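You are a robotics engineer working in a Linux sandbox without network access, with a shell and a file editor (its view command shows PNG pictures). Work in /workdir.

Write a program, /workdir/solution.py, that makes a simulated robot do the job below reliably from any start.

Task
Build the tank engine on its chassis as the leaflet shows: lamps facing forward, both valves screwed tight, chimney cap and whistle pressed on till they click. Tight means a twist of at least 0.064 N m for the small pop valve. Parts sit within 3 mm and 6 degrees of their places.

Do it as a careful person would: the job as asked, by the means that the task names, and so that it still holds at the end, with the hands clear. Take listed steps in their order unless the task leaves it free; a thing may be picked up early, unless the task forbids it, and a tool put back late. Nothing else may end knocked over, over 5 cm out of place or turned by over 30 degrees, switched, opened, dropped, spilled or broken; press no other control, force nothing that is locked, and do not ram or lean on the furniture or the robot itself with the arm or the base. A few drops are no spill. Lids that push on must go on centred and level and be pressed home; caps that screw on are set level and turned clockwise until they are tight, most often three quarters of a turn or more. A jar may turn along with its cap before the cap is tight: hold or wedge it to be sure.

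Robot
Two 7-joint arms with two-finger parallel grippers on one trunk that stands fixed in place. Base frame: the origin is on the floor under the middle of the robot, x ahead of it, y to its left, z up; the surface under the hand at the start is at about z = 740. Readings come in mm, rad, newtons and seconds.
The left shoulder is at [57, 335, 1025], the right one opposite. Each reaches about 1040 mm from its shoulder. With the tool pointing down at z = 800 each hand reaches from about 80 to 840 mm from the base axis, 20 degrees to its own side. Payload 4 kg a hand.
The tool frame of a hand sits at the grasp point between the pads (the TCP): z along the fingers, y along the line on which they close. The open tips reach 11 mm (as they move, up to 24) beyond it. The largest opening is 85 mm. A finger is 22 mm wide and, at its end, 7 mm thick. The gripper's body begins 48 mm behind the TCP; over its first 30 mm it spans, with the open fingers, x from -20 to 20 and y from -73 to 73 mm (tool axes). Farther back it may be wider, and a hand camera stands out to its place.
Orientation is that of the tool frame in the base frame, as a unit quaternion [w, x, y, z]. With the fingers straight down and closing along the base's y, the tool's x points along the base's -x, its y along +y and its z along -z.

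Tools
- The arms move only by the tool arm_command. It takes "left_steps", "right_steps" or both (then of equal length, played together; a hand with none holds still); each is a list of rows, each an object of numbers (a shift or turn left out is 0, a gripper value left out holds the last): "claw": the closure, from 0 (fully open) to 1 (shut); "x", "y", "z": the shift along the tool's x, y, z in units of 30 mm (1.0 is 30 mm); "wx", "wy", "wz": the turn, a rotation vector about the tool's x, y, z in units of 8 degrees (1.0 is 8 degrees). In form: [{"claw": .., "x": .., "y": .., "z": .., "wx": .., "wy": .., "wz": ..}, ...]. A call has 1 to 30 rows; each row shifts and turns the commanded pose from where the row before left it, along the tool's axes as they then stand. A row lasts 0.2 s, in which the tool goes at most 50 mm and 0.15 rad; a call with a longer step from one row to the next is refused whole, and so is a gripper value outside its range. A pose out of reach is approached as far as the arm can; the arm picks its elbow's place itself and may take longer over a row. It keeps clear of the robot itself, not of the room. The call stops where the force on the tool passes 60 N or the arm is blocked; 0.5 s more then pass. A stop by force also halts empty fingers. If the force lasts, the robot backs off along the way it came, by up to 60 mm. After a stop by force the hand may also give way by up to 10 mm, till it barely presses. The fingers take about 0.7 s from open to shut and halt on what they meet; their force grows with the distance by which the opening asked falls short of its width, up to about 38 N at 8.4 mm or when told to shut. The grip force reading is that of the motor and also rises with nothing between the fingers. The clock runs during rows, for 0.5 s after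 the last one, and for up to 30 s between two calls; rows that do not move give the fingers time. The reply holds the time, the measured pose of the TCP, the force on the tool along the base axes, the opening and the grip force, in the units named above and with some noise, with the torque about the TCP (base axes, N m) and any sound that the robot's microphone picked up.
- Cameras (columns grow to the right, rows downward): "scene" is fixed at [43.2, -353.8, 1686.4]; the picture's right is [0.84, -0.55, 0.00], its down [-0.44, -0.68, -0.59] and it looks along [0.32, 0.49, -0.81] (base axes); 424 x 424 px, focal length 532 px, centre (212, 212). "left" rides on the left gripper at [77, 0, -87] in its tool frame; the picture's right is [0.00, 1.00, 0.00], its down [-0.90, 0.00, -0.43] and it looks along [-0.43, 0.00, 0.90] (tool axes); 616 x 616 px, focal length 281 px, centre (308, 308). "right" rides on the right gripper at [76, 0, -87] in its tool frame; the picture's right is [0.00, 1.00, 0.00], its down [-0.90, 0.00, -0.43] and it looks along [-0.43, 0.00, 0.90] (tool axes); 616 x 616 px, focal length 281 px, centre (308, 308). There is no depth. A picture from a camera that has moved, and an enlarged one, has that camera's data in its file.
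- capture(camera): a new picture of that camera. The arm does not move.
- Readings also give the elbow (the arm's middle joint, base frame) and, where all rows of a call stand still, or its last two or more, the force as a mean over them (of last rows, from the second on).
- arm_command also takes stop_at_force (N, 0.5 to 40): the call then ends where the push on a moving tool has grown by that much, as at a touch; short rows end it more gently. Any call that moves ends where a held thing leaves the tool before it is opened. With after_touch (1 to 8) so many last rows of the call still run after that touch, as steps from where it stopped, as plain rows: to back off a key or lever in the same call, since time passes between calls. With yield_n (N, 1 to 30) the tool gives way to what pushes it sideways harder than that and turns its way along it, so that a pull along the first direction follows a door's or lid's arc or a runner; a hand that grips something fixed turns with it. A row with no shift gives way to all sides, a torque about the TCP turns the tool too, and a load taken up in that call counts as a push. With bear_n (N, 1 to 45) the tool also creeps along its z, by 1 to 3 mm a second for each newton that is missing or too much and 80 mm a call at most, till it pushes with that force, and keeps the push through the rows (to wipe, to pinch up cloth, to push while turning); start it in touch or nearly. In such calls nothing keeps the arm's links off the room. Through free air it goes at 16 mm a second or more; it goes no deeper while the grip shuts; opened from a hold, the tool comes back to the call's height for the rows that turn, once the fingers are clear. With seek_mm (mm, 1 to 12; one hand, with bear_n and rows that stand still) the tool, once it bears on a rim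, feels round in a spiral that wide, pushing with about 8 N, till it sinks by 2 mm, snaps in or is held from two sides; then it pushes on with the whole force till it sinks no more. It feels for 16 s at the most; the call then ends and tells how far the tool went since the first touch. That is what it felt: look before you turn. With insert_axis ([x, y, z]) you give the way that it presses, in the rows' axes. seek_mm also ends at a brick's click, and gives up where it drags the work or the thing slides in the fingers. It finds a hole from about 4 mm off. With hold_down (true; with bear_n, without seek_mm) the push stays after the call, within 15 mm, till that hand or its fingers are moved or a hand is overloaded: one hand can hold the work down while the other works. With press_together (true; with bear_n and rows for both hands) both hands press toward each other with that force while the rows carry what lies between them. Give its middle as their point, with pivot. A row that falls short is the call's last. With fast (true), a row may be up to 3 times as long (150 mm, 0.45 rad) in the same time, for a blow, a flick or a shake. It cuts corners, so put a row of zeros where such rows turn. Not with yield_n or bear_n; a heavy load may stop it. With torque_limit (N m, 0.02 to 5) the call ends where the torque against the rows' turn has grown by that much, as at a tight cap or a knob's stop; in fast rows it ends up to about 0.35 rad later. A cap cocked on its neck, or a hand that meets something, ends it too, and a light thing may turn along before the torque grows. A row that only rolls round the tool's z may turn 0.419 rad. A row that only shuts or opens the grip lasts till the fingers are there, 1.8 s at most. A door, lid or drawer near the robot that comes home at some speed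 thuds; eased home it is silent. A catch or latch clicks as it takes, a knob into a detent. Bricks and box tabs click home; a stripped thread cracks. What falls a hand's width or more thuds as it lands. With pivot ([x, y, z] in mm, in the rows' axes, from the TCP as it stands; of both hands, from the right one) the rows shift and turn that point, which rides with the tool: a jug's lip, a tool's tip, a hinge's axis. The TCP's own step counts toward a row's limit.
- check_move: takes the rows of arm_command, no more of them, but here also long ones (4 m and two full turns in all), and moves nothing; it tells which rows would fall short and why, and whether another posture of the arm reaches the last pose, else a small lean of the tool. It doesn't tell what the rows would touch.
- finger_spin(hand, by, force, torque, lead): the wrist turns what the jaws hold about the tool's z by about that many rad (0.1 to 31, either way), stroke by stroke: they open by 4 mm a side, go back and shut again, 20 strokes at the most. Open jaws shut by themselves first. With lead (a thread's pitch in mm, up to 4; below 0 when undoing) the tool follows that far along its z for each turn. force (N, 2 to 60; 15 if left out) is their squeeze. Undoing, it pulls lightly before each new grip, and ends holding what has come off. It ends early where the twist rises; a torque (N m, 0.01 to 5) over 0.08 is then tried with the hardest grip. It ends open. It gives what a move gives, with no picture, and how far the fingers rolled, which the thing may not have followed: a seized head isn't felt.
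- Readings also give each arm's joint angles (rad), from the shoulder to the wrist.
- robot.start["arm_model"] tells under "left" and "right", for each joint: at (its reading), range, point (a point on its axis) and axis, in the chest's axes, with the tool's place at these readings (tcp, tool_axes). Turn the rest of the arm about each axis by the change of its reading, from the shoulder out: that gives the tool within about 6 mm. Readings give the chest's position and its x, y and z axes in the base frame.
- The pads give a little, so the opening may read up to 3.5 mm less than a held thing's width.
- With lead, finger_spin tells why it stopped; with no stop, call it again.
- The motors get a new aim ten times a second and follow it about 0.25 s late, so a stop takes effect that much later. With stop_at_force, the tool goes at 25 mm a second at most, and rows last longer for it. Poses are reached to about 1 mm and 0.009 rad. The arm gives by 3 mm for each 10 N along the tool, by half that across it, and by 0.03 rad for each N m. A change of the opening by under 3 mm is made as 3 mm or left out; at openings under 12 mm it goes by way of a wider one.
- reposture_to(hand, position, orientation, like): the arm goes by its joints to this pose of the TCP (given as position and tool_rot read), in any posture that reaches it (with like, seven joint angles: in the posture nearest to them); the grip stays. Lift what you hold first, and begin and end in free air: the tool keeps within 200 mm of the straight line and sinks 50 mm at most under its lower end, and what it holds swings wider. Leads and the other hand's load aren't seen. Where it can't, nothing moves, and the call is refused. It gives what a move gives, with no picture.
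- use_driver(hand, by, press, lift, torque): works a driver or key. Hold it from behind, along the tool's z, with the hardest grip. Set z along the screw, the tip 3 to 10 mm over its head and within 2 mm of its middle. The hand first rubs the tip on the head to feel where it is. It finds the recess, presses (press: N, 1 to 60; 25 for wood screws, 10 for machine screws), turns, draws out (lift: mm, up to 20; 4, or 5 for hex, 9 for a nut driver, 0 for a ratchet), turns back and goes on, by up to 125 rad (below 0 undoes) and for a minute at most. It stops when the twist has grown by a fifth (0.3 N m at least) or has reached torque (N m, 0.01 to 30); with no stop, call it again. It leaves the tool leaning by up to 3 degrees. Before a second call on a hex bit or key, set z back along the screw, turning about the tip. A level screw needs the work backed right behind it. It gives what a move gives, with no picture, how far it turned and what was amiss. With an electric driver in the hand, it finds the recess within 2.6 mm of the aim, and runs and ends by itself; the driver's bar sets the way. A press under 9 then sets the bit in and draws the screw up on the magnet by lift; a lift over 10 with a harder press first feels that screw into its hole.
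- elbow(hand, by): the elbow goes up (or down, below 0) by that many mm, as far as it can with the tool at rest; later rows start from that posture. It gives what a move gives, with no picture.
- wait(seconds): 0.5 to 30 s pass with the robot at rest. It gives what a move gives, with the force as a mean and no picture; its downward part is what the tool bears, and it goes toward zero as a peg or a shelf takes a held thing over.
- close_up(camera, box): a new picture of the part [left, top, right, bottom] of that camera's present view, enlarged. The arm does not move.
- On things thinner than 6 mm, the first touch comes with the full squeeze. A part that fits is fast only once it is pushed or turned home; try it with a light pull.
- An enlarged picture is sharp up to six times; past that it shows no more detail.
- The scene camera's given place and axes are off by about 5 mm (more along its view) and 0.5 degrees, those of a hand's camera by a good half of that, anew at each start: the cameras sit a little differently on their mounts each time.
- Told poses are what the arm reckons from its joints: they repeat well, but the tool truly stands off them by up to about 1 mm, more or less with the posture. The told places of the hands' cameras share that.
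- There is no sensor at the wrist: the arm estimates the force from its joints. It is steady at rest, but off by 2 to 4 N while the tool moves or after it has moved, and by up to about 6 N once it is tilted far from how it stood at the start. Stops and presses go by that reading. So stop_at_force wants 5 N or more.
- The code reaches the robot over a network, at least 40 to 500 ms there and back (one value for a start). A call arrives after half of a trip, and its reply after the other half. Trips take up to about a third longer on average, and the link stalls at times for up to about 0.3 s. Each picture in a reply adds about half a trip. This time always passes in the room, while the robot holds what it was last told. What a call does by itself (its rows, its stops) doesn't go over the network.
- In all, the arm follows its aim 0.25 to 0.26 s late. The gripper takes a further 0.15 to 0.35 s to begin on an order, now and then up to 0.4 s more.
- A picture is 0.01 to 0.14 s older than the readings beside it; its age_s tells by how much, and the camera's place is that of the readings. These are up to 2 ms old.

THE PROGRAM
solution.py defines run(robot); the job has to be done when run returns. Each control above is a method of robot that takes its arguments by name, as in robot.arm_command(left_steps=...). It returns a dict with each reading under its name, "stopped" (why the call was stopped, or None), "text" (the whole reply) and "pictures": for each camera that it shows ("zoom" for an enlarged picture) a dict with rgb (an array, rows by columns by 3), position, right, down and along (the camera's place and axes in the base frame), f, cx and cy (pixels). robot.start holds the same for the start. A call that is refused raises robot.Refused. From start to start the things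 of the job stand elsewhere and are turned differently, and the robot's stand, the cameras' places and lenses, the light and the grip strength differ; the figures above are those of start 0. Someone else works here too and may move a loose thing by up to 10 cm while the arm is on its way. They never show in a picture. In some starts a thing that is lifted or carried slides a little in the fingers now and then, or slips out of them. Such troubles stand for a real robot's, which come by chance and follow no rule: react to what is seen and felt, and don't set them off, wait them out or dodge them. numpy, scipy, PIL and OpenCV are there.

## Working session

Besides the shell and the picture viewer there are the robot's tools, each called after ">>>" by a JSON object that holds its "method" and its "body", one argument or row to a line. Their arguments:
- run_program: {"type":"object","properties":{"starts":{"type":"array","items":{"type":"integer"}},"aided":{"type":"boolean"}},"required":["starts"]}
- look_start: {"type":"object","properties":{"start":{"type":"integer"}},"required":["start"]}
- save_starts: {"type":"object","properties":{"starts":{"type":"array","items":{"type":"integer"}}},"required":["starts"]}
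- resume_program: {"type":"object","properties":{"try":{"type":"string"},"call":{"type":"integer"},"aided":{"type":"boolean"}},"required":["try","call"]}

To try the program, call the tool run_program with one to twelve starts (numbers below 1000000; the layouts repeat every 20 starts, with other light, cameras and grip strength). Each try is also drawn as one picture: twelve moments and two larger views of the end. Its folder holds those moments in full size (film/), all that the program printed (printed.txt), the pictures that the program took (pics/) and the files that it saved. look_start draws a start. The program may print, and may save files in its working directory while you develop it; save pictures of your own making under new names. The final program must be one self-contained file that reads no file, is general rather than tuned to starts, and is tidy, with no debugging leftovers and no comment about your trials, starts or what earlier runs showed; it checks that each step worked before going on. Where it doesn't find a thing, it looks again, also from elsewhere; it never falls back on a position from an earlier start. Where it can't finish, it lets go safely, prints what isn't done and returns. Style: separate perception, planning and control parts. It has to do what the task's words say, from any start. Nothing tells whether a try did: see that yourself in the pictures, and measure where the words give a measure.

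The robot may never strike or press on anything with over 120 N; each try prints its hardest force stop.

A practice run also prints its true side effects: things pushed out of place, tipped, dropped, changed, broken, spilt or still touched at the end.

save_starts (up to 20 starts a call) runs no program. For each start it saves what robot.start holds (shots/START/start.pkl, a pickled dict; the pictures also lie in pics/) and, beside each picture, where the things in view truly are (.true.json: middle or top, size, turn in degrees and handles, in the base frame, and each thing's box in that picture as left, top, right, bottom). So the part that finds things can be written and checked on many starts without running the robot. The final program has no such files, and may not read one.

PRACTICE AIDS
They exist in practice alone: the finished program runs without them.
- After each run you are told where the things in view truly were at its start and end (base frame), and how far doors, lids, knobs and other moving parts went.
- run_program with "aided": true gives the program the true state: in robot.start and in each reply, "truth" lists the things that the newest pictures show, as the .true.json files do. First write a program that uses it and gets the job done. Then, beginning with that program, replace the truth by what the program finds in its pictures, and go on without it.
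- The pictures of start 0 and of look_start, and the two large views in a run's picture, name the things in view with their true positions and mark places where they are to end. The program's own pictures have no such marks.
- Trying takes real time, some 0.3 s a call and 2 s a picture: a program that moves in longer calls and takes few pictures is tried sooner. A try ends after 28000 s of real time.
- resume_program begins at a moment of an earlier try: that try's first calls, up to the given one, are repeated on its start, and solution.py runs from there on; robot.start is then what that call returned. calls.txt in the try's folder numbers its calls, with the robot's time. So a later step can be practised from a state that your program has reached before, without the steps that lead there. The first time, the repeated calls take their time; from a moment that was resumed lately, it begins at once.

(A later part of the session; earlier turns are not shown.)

View /workdir/view/a.png

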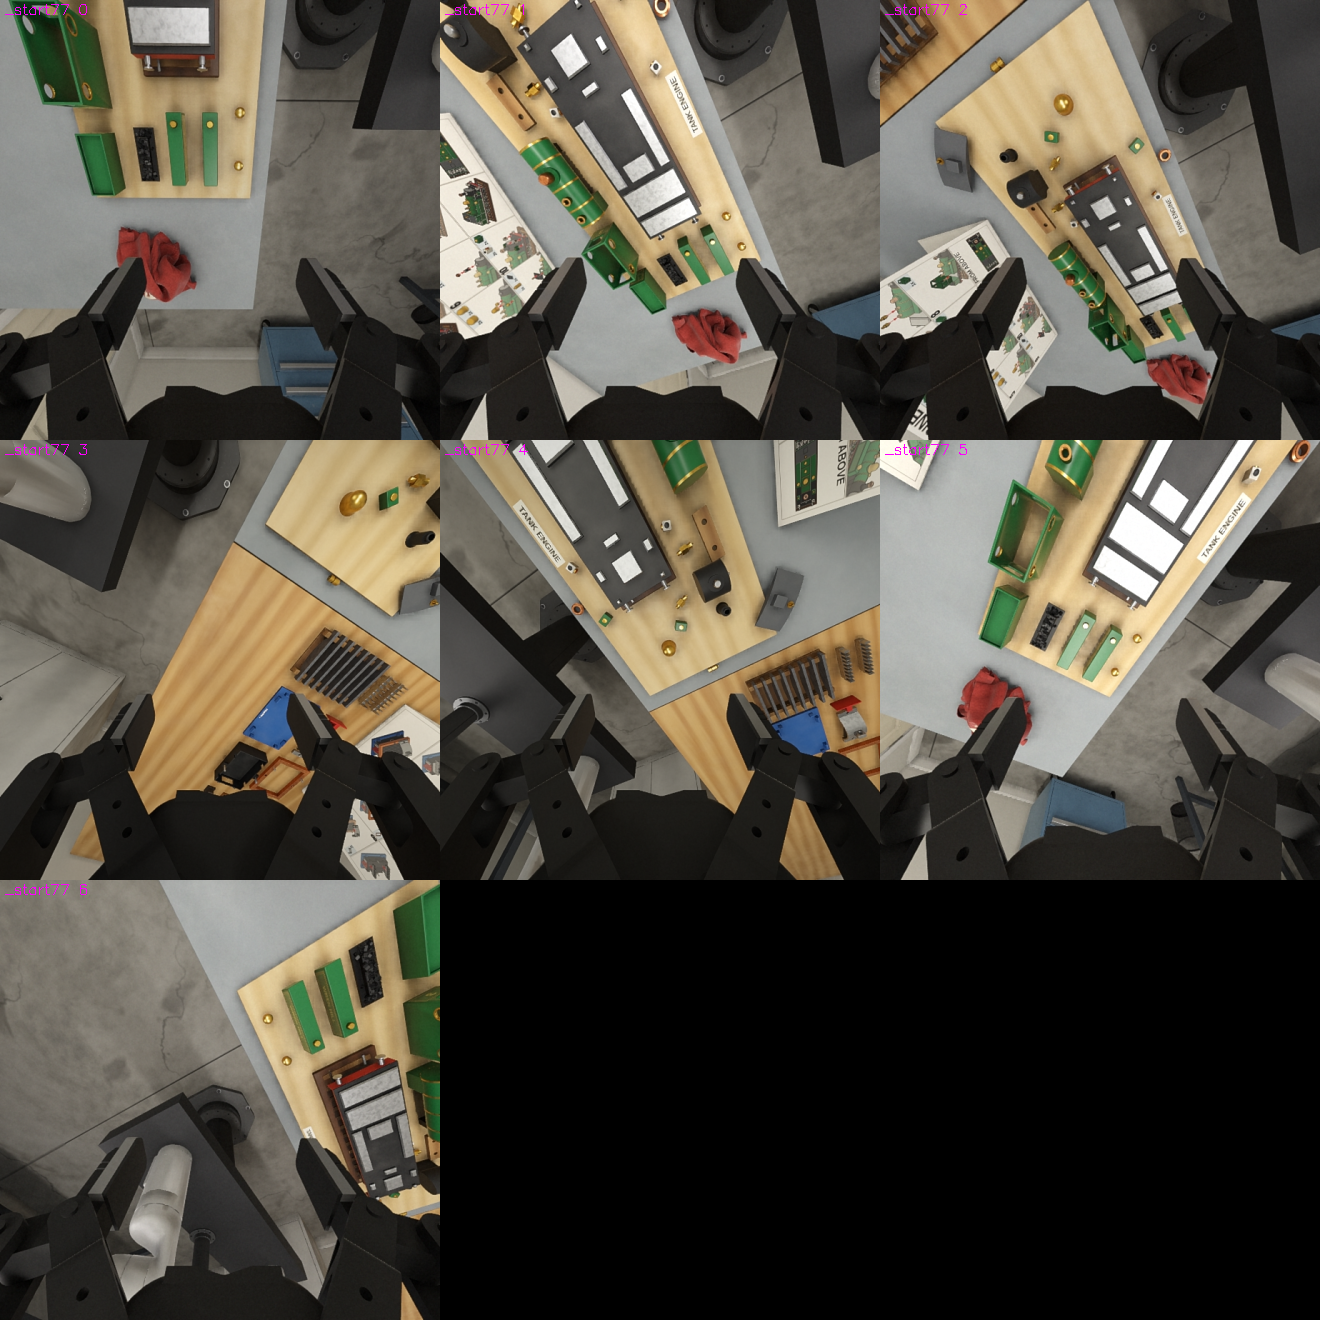

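```bash
cd /workdir && cat src/e_control.py
```

```text
# ======================================================================================
# Control
# ======================================================================================

ROW_SHIFT, ROW_TURN, ROWS = 45.0, 0.14, 30      # the longest row used, in mm and rad, and the rows in a call
LADEN_SHIFT = 30.0  # the longest row with a part in the hand
TOUCH, FIRM_TOUCH = 8.0, 14.0       # the forces in N at which guarded moves end
SQUEEZE = 10.0      # the fingers are asked to close this far into a part, which gives their full force


class Setback(Exception):
    """A step did not work out. The job goes on from what a new look round `spot` shows."""

    def __init__(self, message, spot=None):
        super().__init__(message)
        self.spot = spot


class OutOfReach(Setback):
    """The arm cannot take a pose."""


def raised(T, height):
    return shift(z=height) @ T


def paced(start, legs, speed=ROW_SHIFT):
    """Poses one row apart along the legs of a way, slower at both ends of each leg."""
    poses = []
    for leg in legs:
        path = [poses[-1] if poses else start] + list(leg)
        steps = np.array([difference(b, a) for a, b in zip(path, path[1:])])
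        lengths = np.maximum(np.linalg.norm(steps[:, :3], axis=1) / speed, np.linalg.norm(steps[:, 3:], axis=1) / ROW_TURN) + 1e-9
        ends = np.cumsum(lengths)
        for count in itertools.count(1):
            marks = np.arange(count) + 0.5
            shares = np.minimum(1, np.minimum(marks, count - marks) / (1.5 if speed > 5 else 0.5))
            if shares.sum() >= ends[-1]:
                break
        for mark in np.cumsum(shares) / shares.sum() * ends[-1] if ends[-1] > 1e-4 else ():
            i = min(np.searchsorted(ends, mark), len(ends) - 1)
            poses.append(nudged(path[i], steps[i] * (1 - (ends[i] - mark) / lengths[i])))
    return poses


def rows_for(start, poses):
    rows = []
    for before, after in zip([start] + list(poses), poses):
        step = inverse(before) @ after
        values = np.concatenate([step[:3, 3] / 30, np.degrees(rotation_vector(step[:3, :3])) / 8])
        rows.append(dict(zip(('x', 'y', 'z', 'wx', 'wy', 'wz'), values.tolist())))
    return rows


class Link:
    """The calls to the robot, with the newest readings."""

    def __init__(self, robot):
        self.robot, self.readings, self.clicks = robot, dict(robot.start), 0

    def call(self, control, **arguments):
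        try:
            reply = getattr(self.robot, control)(**arguments)
        except self.robot.Refused as refusal:
            raise Setback(f'{control} was refused: {refusal}') from None
        self.readings.update(reply)
        self.clicks += any(word in str(reply.get('heard')) for word in ('click', 'snap'))
        return reply


@dataclass
class Load:
    """A thing in the fingers."""
    thing: Thing
    pose: np.ndarray        # in the tool frame, as last seen
    expected: np.ndarray    # in the tool frame, as it was gripped or as it has slid since
    width: float
    source: np.ndarray      # where it was taken from


class Arm:
    """An arm with its gripper and camera. Rows move a commanded pose that cannot be read; `aim` keeps track of it."""

    def __init__(self, link, side):
        self.link, self.side, self.load = link, side, None
        start = link.robot.start
        model, chest = start['arm_model'][side], pose(np.array(start['chest axes']).T, start['chest position'])
        self.chain, self.camera = Chain(model, chest), View(start['pictures'][side])
        self.parking = self.chain.tools(np.array([[*PARKED[side], 0]]))[0, :3, 3]
        self.roll_sign = np.sign(np.dot(model['axis'][-1], np.array(model['tool_axes'])[:, 2]))
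        self.offset, self.mount = np.zeros(3), np.eye(4)      # corrections to the told places of the tool and the camera
        self.aim, self.lens = self.tool, inverse(self.tool) @ self.camera.told

    def reading(self, name):
        return self.link.readings[f'{self.side}_{name}']

    @property
    def tool(self):
        w, x, y, z = self.reading('tool_rot')
        return pose(Rotation.from_quat([x, y, z, w]).as_matrix(), self.reading('position') + self.offset)

    @property
    def gap(self):
        return float(np.clip(self.reading('finger_gap'), 0, FULL_GAP))

    @property
    def roll(self):
        return self.roll_sign * math.degrees(self.reading('joint angles')[-1])

    @property
    def parked(self):
        return np.linalg.norm(self.tool[:3, 3] - self.parking) < 20

    @property
    def twisted(self):
        """Whether the joints have crept toward their stops, the arm leans back or the wrist has flipped over."""
        swivel, lift, upper_arm, _, forearm, wrist, _ = self.reading('joint angles')
        return max(abs(swivel), abs(upper_arm), abs(forearm)) > 2 or lift < -0.35 or wrist < 0

    def outline(self, gap=None):
        """Points on the hand and on what it holds, in the tool frame."""
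        points = [hand_points(self.gap)] + ([] if gap is None else [hand_points(gap)])
        if self.load:
            points.append(apply(self.load.pose, self.load.thing.kind.mesh.surface(6.0)[0]))
        return np.concatenate(points)

    def send(self, poses, gap=None, **options):
        """Plays the poses row by row and tells why it stopped, if it did."""
        for batch in batches(len(poses), ROWS):
            chunk = poses[batch]
            rows = rows_for(self.aim, chunk)
            if gap is not None:
                rows[0]['claw'] = float(np.clip(1 - gap / FULL_GAP, 0, 1))
            stopped = self.link.call('arm_command', **{f'{self.side}_steps': rows}, **options)['stopped']
            self.aim = self.tool if stopped or 'bear_n' in options else chunk[-1]
            if self.load and ('left the tool' in (stopped or '') or self.gap < max(self.load.width - SQUEEZE, 0) + 1.5):
                thing = self.load.thing
                thing.pose, thing.lost, thing.fallen, self.load = self.tool @ self.load.pose, True, True, None
                raise Setback(f'the {thing.kind.name} slipped out of the fingers', thing.middle)
            if stopped:
                return stopped
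        return None

    def move(self, *legs, gap=None):
        """Goes through free air."""
        poses = paced(self.aim, legs, LADEN_SHIFT if self.load else ROW_SHIFT)
        if not poses and gap is None:
            return
        poses = poses or [self.aim]
        length = np.linalg.norm(poses[-1][:3, 3] - self.aim[:3, 3])
        stopped = self.send(poses, gap)
        error = difference(self.tool, self.aim)
        astray = np.linalg.norm(error[:3]) > 3 or np.linalg.norm(error[3:]) > 0.04
        self.aim = nudged(self.aim, error * (1 if astray else 0.5 * (length > 15)))
        if stopped:
            raise Setback(f'the {self.side} arm did not arrive: {stopped}', self.tool[:3, 3])
        if np.linalg.norm(error[:3]) > 8 or np.linalg.norm(error[3:]) > 0.1:
            raise OutOfReach(f'the {self.side} arm fell short')

    def lower(self, depth, speed=2.0, slack=0.0, trim=np.zeros(6)):
        """Goes slowly down by so much, first making a small step aside, and tells whether it met something.

        Friction in the joints can pass for a touch. So one before the last `slack` mm has to repeat at a higher force.
        """
        way, before = [nudged(raised(self.aim, -drop), trim) for drop in (min(depth / 2, 2), depth)], np.inf
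        for force in (TOUCH, FIRM_TOUCH, FIRM_TOUCH, FIRM_TOUCH):
            if not self.send(paced(self.aim, [way if force == TOUCH else way[1:]], speed), stop_at_force=force):
                return False
            height = self.tool[2, 3]
            if before - height < 1.2 or height - way[1][2, 3] < slack:
                break
            before = height
        return True

    def sink(self, goal, onward=0.0, slack=0.0):
        """Goes down to a pose in stages and tells whether it met something on the way, or so many mm further on.

        Each stage makes up for how far the friction in the joints has left the one before aside.
        """
        height, trim = self.aim[2, 3] - goal[2, 3], np.zeros(6)
        self.move([raised(goal, height)])
        for level in [level for level in (14, 6) if level < height - 3] + [0]:
            if self.lower(height - level, 4, trim=trim):
                return True
            height, trim = level, difference(raised(goal, level), self.tool) * 0.8
        return onward > 0 and self.lower(onward, slack=slack, trim=trim)

    def nudge(self, way):
        """Pushes slowly along a level way until it meets firm resistance, backs off a little, and tells how far it got."""
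        start = self.tool[:3, 3]
        self.send(paced(self.aim, [[shift(*way) @ self.aim]], 3), stop_at_force=FIRM_TOUCH)
        self.move([shift(*-4 * unit(way)) @ self.aim])
        return (self.tool[:3, 3] - start) * [1, 1, 0]

    def bear(self, force):
        """Presses straight down with a force and rises again. Gives the height to which the tool got."""
        self.send([self.aim] * 10, bear_n=force, insert_axis=(-Z @ self.aim[:3, :3]).tolist())
        height = self.tool[2, 3]
        self.send(paced(self.aim, [[raised(self.aim, 60)]], 8))
        self.aim = self.tool
        return height

    def spin(self, angle, torque, lead):
        """Screws in what is between the fingers, by up to so many rad, and tells whether the twist rose."""
        stopped = self.link.call('finger_spin', hand=self.side, by=angle, torque=torque, lead=lead)['stopped']
        self.aim = self.tool
        return bool(stopped)

    def set_gap(self, gap):
        self.send([self.aim], gap)

    def take_posture(self, angles):
        """Goes by the joints to these angles, and tells whether there was a way."""
        tool = self.chain.tools(angles[None])[0]
        x, y, z, w = Rotation.from_matrix(tool[:3, :3]).as_quat().tolist()
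        try:
            self.link.call('reposture_to', hand=self.side, position=tool[:3, 3].tolist(), orientation=[w, x, y, z],
                           like=angles.tolist())
        except Setback:
            return False
        self.aim = self.tool
        return True

    def reaches(self, poses):
        """Whether the arm can go through these poses, each of which may be far from the one before."""
        return not self.link.call('check_move', **{f'{self.side}_steps': rows_for(self.aim, poses)}).get(
            f'{self.side} hand would fall short')

    def look(self, points=None, margin=12.0):
        """A picture of the hand's camera, enlarged round the points with a margin in mm."""
        camera, size = self.camera, int(self.camera.size[0])
        camera.told = self.tool @ self.lens
        camera.set_mount(self.mount)
        if points is None:
            picture = self.link.call('capture', camera=self.side)['pictures'][self.side]
        else:
            pixels, depths = camera.project(points)
            low, high = np.clip(pixels.min(0), 0, size), np.clip(pixels.max(0), 0, size)
            side = int(np.clip((high - low).max() + 2 * margin * camera.f / np.median(depths), size / 6 + 1, size))
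            left, top = np.clip((low + high - side) / 2, 0, size - side).astype(int).tolist()
            picture = self.link.call('close_up', camera=self.side, box=[left, top, left + side, top + side])['pictures']['zoom']
        picture = dict(picture, position=picture['position'] + self.offset)
        return View(picture, self.mount, [(finger_mesh(round(self.gap)), self.tool)], camera.tints)


class Rig:
    """Both arms among the things of a scene. One works at a time while the other is parked."""

    def __init__(self, robot, scene):
        self.scene, self.link, self.random = scene, Link(robot), np.random.default_rng(0)
        self.arms = {side: Arm(self.link, side) for side in SHOULDERS}

    def heights(self, arm, margin):
        return self.scene.heights(arm.load and arm.load.thing, margin=margin)

    def above(self, arm, tool, least=0.0, gap=None):
        """A pose over this one at which the hand is clear of everything, at least so much higher."""
        return raised(tool, max(self.heights(arm, 2).lift_for(arm.outline(gap), tool[None], 6)[0], least))

    def easiest(self, tools):
        """The arms with these poses, the pairs that are easiest to take up first."""
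        options = []
        for arm in self.arms.values():
            costs = strain(arm.side, tools) + 20 * arm.parked + 0.04 * abs(arm_shape(arm.side, tools)[2] - arm.roll)
            options += [(cost, arm, tool) for cost, tool in zip(costs, tools) if np.isfinite(cost)]
        return [(arm, tool) for _, arm, tool in sorted(options, key=lambda option: option[0])]

    def take_up(self, tools, gap):
        """Brings an empty hand to one of these poses. Gives its arm, or None if neither gets there."""
        for arm, tool in self.easiest(np.array(tools))[:5]:
            with contextlib.suppress(OutOfReach):
                self.claim(arm)
                self.travel(arm, tool, gap)
                return arm
        return None

    def withdraw(self, arm):
        arm.move([self.above(arm, arm.aim, 45)])

    def claim(self, arm):
        """Parks the other arm, and gives this one an easy posture if it has lost that."""
        for other in self.arms.values():
            if other is not arm:
                self.park(other)
        if arm.twisted:
            self.unwind(arm)

    def park(self, arm):
        if not arm.parked and not arm.twisted:
            poses = np.array([tool_pose(arm.parking, yaw) for yaw in range(0, 360, 15)])
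            with contextlib.suppress(OutOfReach):
                self.travel(arm, poses[np.argmin(abs(arm_shape(arm.side, poses)[2] - np.clip(arm.roll, -120, 120)))])
        if not arm.parked:
            self.unwind(arm)

    def unwind(self, arm):
        """Parks an arm joint by joint, which works from any posture and ends in an easy one."""
        heights = self.scene.wary_heights(arm.load and arm.load.thing)
        rise = heights.lift_for(arm.outline(), arm.aim[None], 70)[0]
        for share in (1, 0.6, 0.3) if rise else ():
            if arm.reaches([raised(arm.aim, share * rise)]):
                arm.move([raised(arm.aim, share * rise)])
                break
        for _ in range(10):
            start = np.array(arm.reading('joint angles'))
            end = np.append(PARKED[arm.side], np.clip(start[6], -2, 2))
            way = way_by_joints(arm.chain, start, end, heights, arm.outline(), self.random)
            if all(arm.take_posture(angles) for angles in way) or arm.take_posture(end):
                return
            start = np.array(arm.reading('joint angles'))
            arm.take_posture(start + 0.2 * self.random.random(7) * np.clip(end - start, -1, 1))
        raise Setback(f'the {arm.side} arm is stuck in its posture')

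    def carry(self, arm, goal):
        """Takes what the hand holds to the goal, by way of an easy posture if the present one does not lead there."""
        try:
            self.travel(arm, goal)
        except OutOfReach:
            self.unwind(arm)
            self.travel(arm, goal)

    def travel(self, arm, goal, gap=None):
        """Takes the tool over everything to the goal, and slowly where it has to go down among the things.

        The fingers change their opening once they are clear.
        """
        heights = self.scene.wary_heights(arm.load and arm.load.thing)
        if np.linalg.norm(difference(goal, arm.aim)[:2]) < 15 and close(goal, arm.aim, 80, 12) and gap is None:
            top = max(goal[2, 3], arm.aim[2, 3])
            arm.move([raised(arm.aim, top - arm.aim[2, 3])], [raised(goal, top - goal[2, 3])], [goal])
            return
        try:
            for up, across, down in route(arm.side, arm.aim, goal, arm.roll, heights, arm.outline(gap)):
                if arm.reaches(up + across[1::2] + down):
                    break
            else:
                raise OutOfReach(f'the {arm.side} arm cannot get there')
            unsafe = max(across[-1][2, 3] - goal[2, 3] - 12, 0)
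            if gap is None or abs(gap - arm.gap) < 0.5:
                arm.move(up, across, [raised(goal, unsafe)])
            else:
                arm.move(up)
                arm.move(across, [raised(goal, unsafe)], gap=gap)
        except OutOfReach:
            self.scene.refused.append((arm.side, goal))
            raise
        if unsafe and arm.lower(unsafe, 5):
            raise Setback(f'the {arm.side} hand met something on its way down', goal[:3, 3])

    def rehearse(self, arm, *tools):
        """Makes sure, without moving, that the arm can go down to each of these poses in turn."""
        path, at, roll, heights = [], arm.aim, arm.roll, self.scene.wary_heights()
        for tool in tools:
            up, across, down = route(arm.side, at, tool, roll, heights, arm.outline())[0]
            path += up + across[3::4] + down
            at, roll = tool, arm_shape(arm.side, tool)[2]
            if not arm.reaches(path):
                self.scene.refused.append((arm.side, tool))
                raise OutOfReach(f'the {arm.side} arm cannot take the planned grip')
```

```bash
cd /workdir && grep -h -m3 "fit_sheet" runs/0{36,38,40,41}_*/trace.txt | awk '{print $3, $(NF-1)}' | sort | awk '{a[$1]=a[$1]" "$2} END{for(k in a) print k, a[k]}'; grep -n "check\|plan \|\*\* [a-z]" runs/041_start75/trace.txt | cut -c1-330 | head -70
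```

```text
board  0.22 0.28 0.32 0.34 0.34 0.35 0.35 0.39 0.41 0.41 0.42 0.42 0.43 0.43 0.43 0.43 0.43 0.44 0.44 0.48 0.48 0.49 0.51 0.51 0.51 0.51 0.52 0.53 0.53 0.55 0.56 0.57 0.58 0.59 0.59 0.60 0.60 0.61 0.61 0.62 0.62 0.62 0.63 0.63 0.63 0.64 0.65 0.65 0.65 0.66 0.66 0.66 0.66 0.66 0.66 0.67 0.67 0.67 0.67 0.68 0.68 0.68 0.68 0.69 0.69 0.69 0.69 0.72 0.72 0.74 0.75 0.76
leaflet  0.16 0.16 0.19 0.20 0.22 0.37 0.42 0.44 0.45 0.48 0.48 0.49 0.51 0.54 0.54 0.55 0.56 0.56 0.58 0.61 0.63 0.63 0.65 0.65 0.67 0.67 0.68 0.68 0.69 0.70 0.72 0.75 0.80 0.81 0.82 0.82
103:** find[1] views [11, 22] of 21 NOT ['lamp'] leads [('lamp', '[468 -36 761]', 0.73), ('lamp', '[468 -36 760]', 0.48), ('lamp', '[554 421 761]', 0.43)] 44s
111:  plan side tank left cost 6 w 26.0 take[3 p4.0 yaw 90 lean 0] leave[1 p4.0 yaw 90 lean 0] tip [-0.0 -0.0 33.0] to [456 201 845] 3.4s
139:  plan side tank left cost 10 w 26.0 take[3 p4.0 yaw -90 lean 15] leave[5 p4.0 yaw -90 lean 15] tip [4.9 0.0 33.0] to [372 200 846] 0.1s
165:  plan boiler left cost 5 w 54.0 take[1 p4.0 yaw 90 lean 0] leave[2 p4.0 yaw 90 lean 0] tip [1.7 0.0 39.0] to [414 181 873] 0.6s
202:  plan smokebox left cost 2 w 58.0 take[1 p4.0 yaw 90 lean 0] leave[0 p4.0 yaw 90 lean 0] tip [3.3 0.0 31.0] to [415 70 865] 1.5s
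237:  plan valve right cost 81 w 16.2 take[14 p4.0 yaw -26 lean 30] leave[39 p4.0 yaw -165 lean 60] tip [-1.0 -0.0 5.5] to [414 243 917] 3.8s
303:  plan valve left cost 26 w 33.0 take[6 p4.0 yaw 5 lean 0] leave[2 p4.0 yaw 180 lean 0] tip [5.0 6.0 16.5] to [586 254 756] 3.7s
327:  plan valve right cost 53 w 16.2 take[21 p4.0 yaw -90 lean 60] leave[13 p4.0 yaw 0 lean 30] tip [-3.9 -0.0 9.7] to [414 203 917] 1.1s
329:   #260 check ['row 11, 12 (row 11: joint 1 at its end (1 is at the shoulder); short by 33.0 mm and 0.192 rad; another posture of the arm reaches the last pose)']
330:** front valve: the right arm cannot take the planned grip
332:  plan valve left cost 60 w 16.2 take[29 p4.0 yaw -90 lean 60] leave[11 p4.0 yaw 120 lean 30] tip [-3.9 -0.0 9.7] to [414 203 917] 1.5s
391:  plan filler lid left cost 13 w 18.0 take[2 p4.0 yaw -169 lean 0] leave[7 p4.0 yaw -180 lean 0] tip [-0.0 0.0 3.0] to [456 157 868] 1.3s
424:  plan filler lid left cost 32 w 18.0 take[20 p4.0 yaw -140 lean 0] leave[8 p4.0 yaw -180 lean 0] tip [0.0 -0.0 3.0] to [372 156 868] 0.6s
451:  plan dome cover right cost 0 w 29.0 take[0 p4.0 yaw -139 lean 0] leave[0 p4.0 yaw -105 lean 0] tip [-0.0 0.0 5.0] to [414 155 912] 0.3s
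453:   #355 check ['row 15, 16, 17, 18, 19, 20, 21, 22, 23, 24 (row 15: joint 1 at its end (1 is at the shoulder); short by 29.0 mm and 0.07 rad; another posture of the arm reaches the last pose)']
454:** dome cover: the right arm cannot take the planned grip
456:  plan dome cover right cost 1 w 29.0 take[0 p4.0 yaw -139 lean 0] leave[1 p4.0 yaw -75 lean 0] tip [-0.0 0.0 5.0] to [414 155 912] 0.2s
457:   #357 check ['row 15, 16, 17, 18, 19, 20, 21, 22, 23, 24 (row 15: joint 1 at its end (1 is at the shoulder); short by 29.0 mm and 0.105 rad; another posture of the arm reaches the last pose)']
458:** dome cover: the right arm cannot take the planned grip
460:  plan dome cover right cost 1 w 29.0 take[0 p4.0 yaw -139 lean 0] leave[1 p4.0 yaw -135 lean 0] tip [-0.0 0.0 5.0] to [414 155 912] 0.1s
461:   #359 check ['row 15, 16, 17, 18, 19, 20, 21, 22, 23, 24 (row 15: joint 1 at its end (1 is at the shoulder); short by 29.0 mm and 0.017 rad; another posture of the arm reaches the last pose)']
462:** dome cover: the right arm cannot take the planned grip
464:  plan dome cover right cost 2 w 29.0 take[0 p4.0 yaw -139 lean 0] leave[1 p4.0 yaw -45 lean 0] tip [-0.0 0.0 5.0] to [414 155 912] 0.1s
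465:   #361 check ['row 15, 16, 17, 18, 19, 20, 21, 22, 23, 24 (row 15: joint 1 at its end (1 is at the shoulder); short by 29.0 mm and 0.175 rad; another posture of the arm reaches the last pose)']
466:** dome cover: the right arm cannot take the planned grip
468:  plan dome cover right cost 2 w 29.0 take[0 p4.0 yaw -139 lean 0] leave[2 p4.0 yaw 150 lean 0] tip [-0.0 0.0 5.0] to [414 155 912] 0.2s
469:   #363 check ['row 15, 16, 17, 18, 19, 20, 21, 22, 23, 24 (row 15: joint 1 at its end (1 is at the shoulder); short by 29.0 mm and 0.122 rad; another posture of the arm reaches the last pose)']
470:** dome cover: the right arm cannot take the planned grip
472:  plan dome cover right cost 3 w 29.0 take[0 p4.0 yaw -139 lean 0] leave[3 p4.0 yaw 30 lean 0] tip [-0.0 0.0 5.0] to [414 155 912] 0.1s
473:   #365 check ['row 15, 16, 17, 18, 19, 20, 21, 22, 23, 24 (row 15: joint 1 at its end (1 is at the shoulder); short by 29.0 mm and 0.279 rad; another posture of the arm reaches the last pose)']
474:** dome cover: the right arm cannot take the planned grip
476:  plan dome cover right cost 3 w 29.0 take[0 p4.0 yaw -139 lean 0] leave[3 p4.0 yaw 120 lean 0] tip [-0.0 0.0 5.0] to [414 155 912] 0.1s
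477:   #367 check ['row 15, 16, 17, 18, 19, 20, 21, 22, 23, 24 (row 15: joint 1 at its end (1 is at the shoulder); short by 23.0 mm and 0.14 rad; another posture of the arm reaches the last pose)']
478:** dome cover: the right arm cannot take the planned grip
480:  plan dome cover left cost 2 w 29.0 take[2 p4.0 yaw 131 lean 0] leave[0 p4.0 yaw 120 lean 0] tip [-0.0 0.0 5.0] to [414 155 912] 0.2s
506:  plan chimney left cost 1 w 20.0 take[0 p4.0 yaw 128 lean 0] leave[0 p4.0 yaw 120 lean 0] tip [0.0 -0.0 12.0] to [415 74 916] 0.4s
533:  plan chimney cap left cost 12 w 25.0 take[9 p4.0 yaw 1 lean 28] leave[0 p4.0 yaw 120 lean 0] tip [-0.0 0.0 5.0] to [415 74 934] 0.5s
585:  plan bunker left cost 3 w 44.0 take[1 p4.0 yaw -90 lean 0] leave[0 p4.0 yaw -180 lean 0] tip [0.0 0.0 35.0] to [414 345 847] 1.0s
618:  plan coal left cost 3 w 20.0 take[1 p4.0 yaw -90 lean 0] leave[0 p4.0 yaw -180 lean 0] tip [0.0 0.0 12.0] to [414 345 875] 0.8s
645:  plan cab left cost 17 w 56.0 take[2 p4.0 yaw 90 lean 0] leave[1 p4.0 yaw -180 lean 0] tip [0.0 20.7 80.0] to [414 293 866] 0.7s
676:  plan roof left cost 12 w 22.0 take[5 p4.0 yaw -35 lean 15] leave[3 p4.0 yaw 90 lean 15] tip [-5.0 -0.0 22.6] to [414 293 917] 1.5s
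702:  plan whistle right cost 63 w 12.6 take[23 p4.0 yaw -33 lean 60] leave[12 p4.0 yaw 120 lean 30] tip [-4.3 0.0 13.3] to [414 273 935] 2.1s
704:   #543 check ['row 19, 20, 21, 22, 23, 24 (row 19: joint 1 at its end (1 is at the shoulder); short by 9.0 mm and 0.052 rad; another posture of the arm reaches the last pose)']
705:** whistle: the right arm cannot take the planned grip
707:  plan whistle right cost 63 w 12.6 take[23 p4.0 yaw -33 lean 60] leave[13 p4.0 yaw 60 lean 30] tip [-4.3 0.0 13.3] to [414 273 935] 1.7s
708:   #545 check ['row 20, 21, 22, 23, 24 (row 20: joint 1 at its end (1 is at the shoulder); short by 18.0 mm and 0.087 rad; another posture of the arm reaches the last pose)']
709:** whistle: the right arm cannot take the planned grip
711:  plan whistle right cost 65 w 12.6 take[23 p4.0 yaw -33 lean 60] leave[14 p4.0 yaw 30 lean 30] tip [-4.3 0.0 13.3] to [414 273 935] 1.8s
712:   #547 check ['row 19, 20, 21, 22, 23, 24 (row 19: joint 1 at its end (1 is at the shoulder); short by 5.0 mm and 0.017 rad; another posture of the arm reaches the last pose)']
713:** whistle: the right arm cannot take the planned grip
715:  plan whistle right cost 66 w 12.6 take[11 p2.5 yaw 147 lean 15] leave[26 p4.0 yaw -120 lean 75] tip [1.7 -0.0 15.8] to [414 273 935] 2.1s
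716:   #549 check ['row 21, 22, 23, 24 (row 21: joint 1 at its end (1 is at the shoulder); short by 11.0 mm and 0.052 rad; another posture of the arm reaches the last pose)']
717:** whistle: the right arm cannot take the planned grip
719:  plan whistle right cost 66 w 12.6 take[11 p2.5 yaw 147 lean 15] leave[27 p4.0 yaw -60 lean 75] tip [1.7 -0.0 15.8] to [414 273 935] 1.9s
720:   #551 check ['row 22, 23, 24 (row 22: joint 1 at its end (1 is at the shoulder); short by 22.0 mm and 0.14 rad; another posture of the arm reaches the last pose)']
721:** whistle: the right arm cannot take the planned grip
723:  plan whistle right cost 67 w 12.6 take[11 p4.0 yaw 147 lean 0] leave[36 p4.0 yaw -150 lean 90] tip [4.5 -0.0 23.9] to [414 273 935] 1.7s
724:   #553 check ['row 18, 19, 20, 21, 22, 23, 24 (row 18: joint 1 at its end (1 is at the shoulder); short by 14.0 mm and 0.052 rad; another posture of the arm reaches the last pose)']
725:** whistle: the right arm cannot take the planned grip
727:  plan whistle right cost 70 w 12.6 take[27 p4.0 yaw 147 lean 45] leave[16 p4.0 yaw -135 lean 45] tip [-2.5 0.0 10.0] to [414 273 935] 1.6s
728:   #555 check ['row 20, 21, 22, 23, 24 (row 20: joint 1 at its end (1 is at the shoulder); short by 10.0 mm and 0.052 rad; another posture of the arm reaches the last pose)']
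729:** whistle: the right arm cannot take the planned grip
731:  plan whistle right cost 70 w 12.6 take[25 p4.0 yaw -33 lean 60] leave[26 p4.0 yaw 90 lean 30] tip [-3.8 0.0 7.2] to [414 273 935] 1.6s
732:   #557 check ['row 20, 21, 22, 23, 24 (row 20: joint 1 at its end (1 is at the shoulder); short by 13.0 mm and 0.105 rad; another posture of the arm reaches the last pose)']
733:** whistle: the right arm cannot take the planned grip
```

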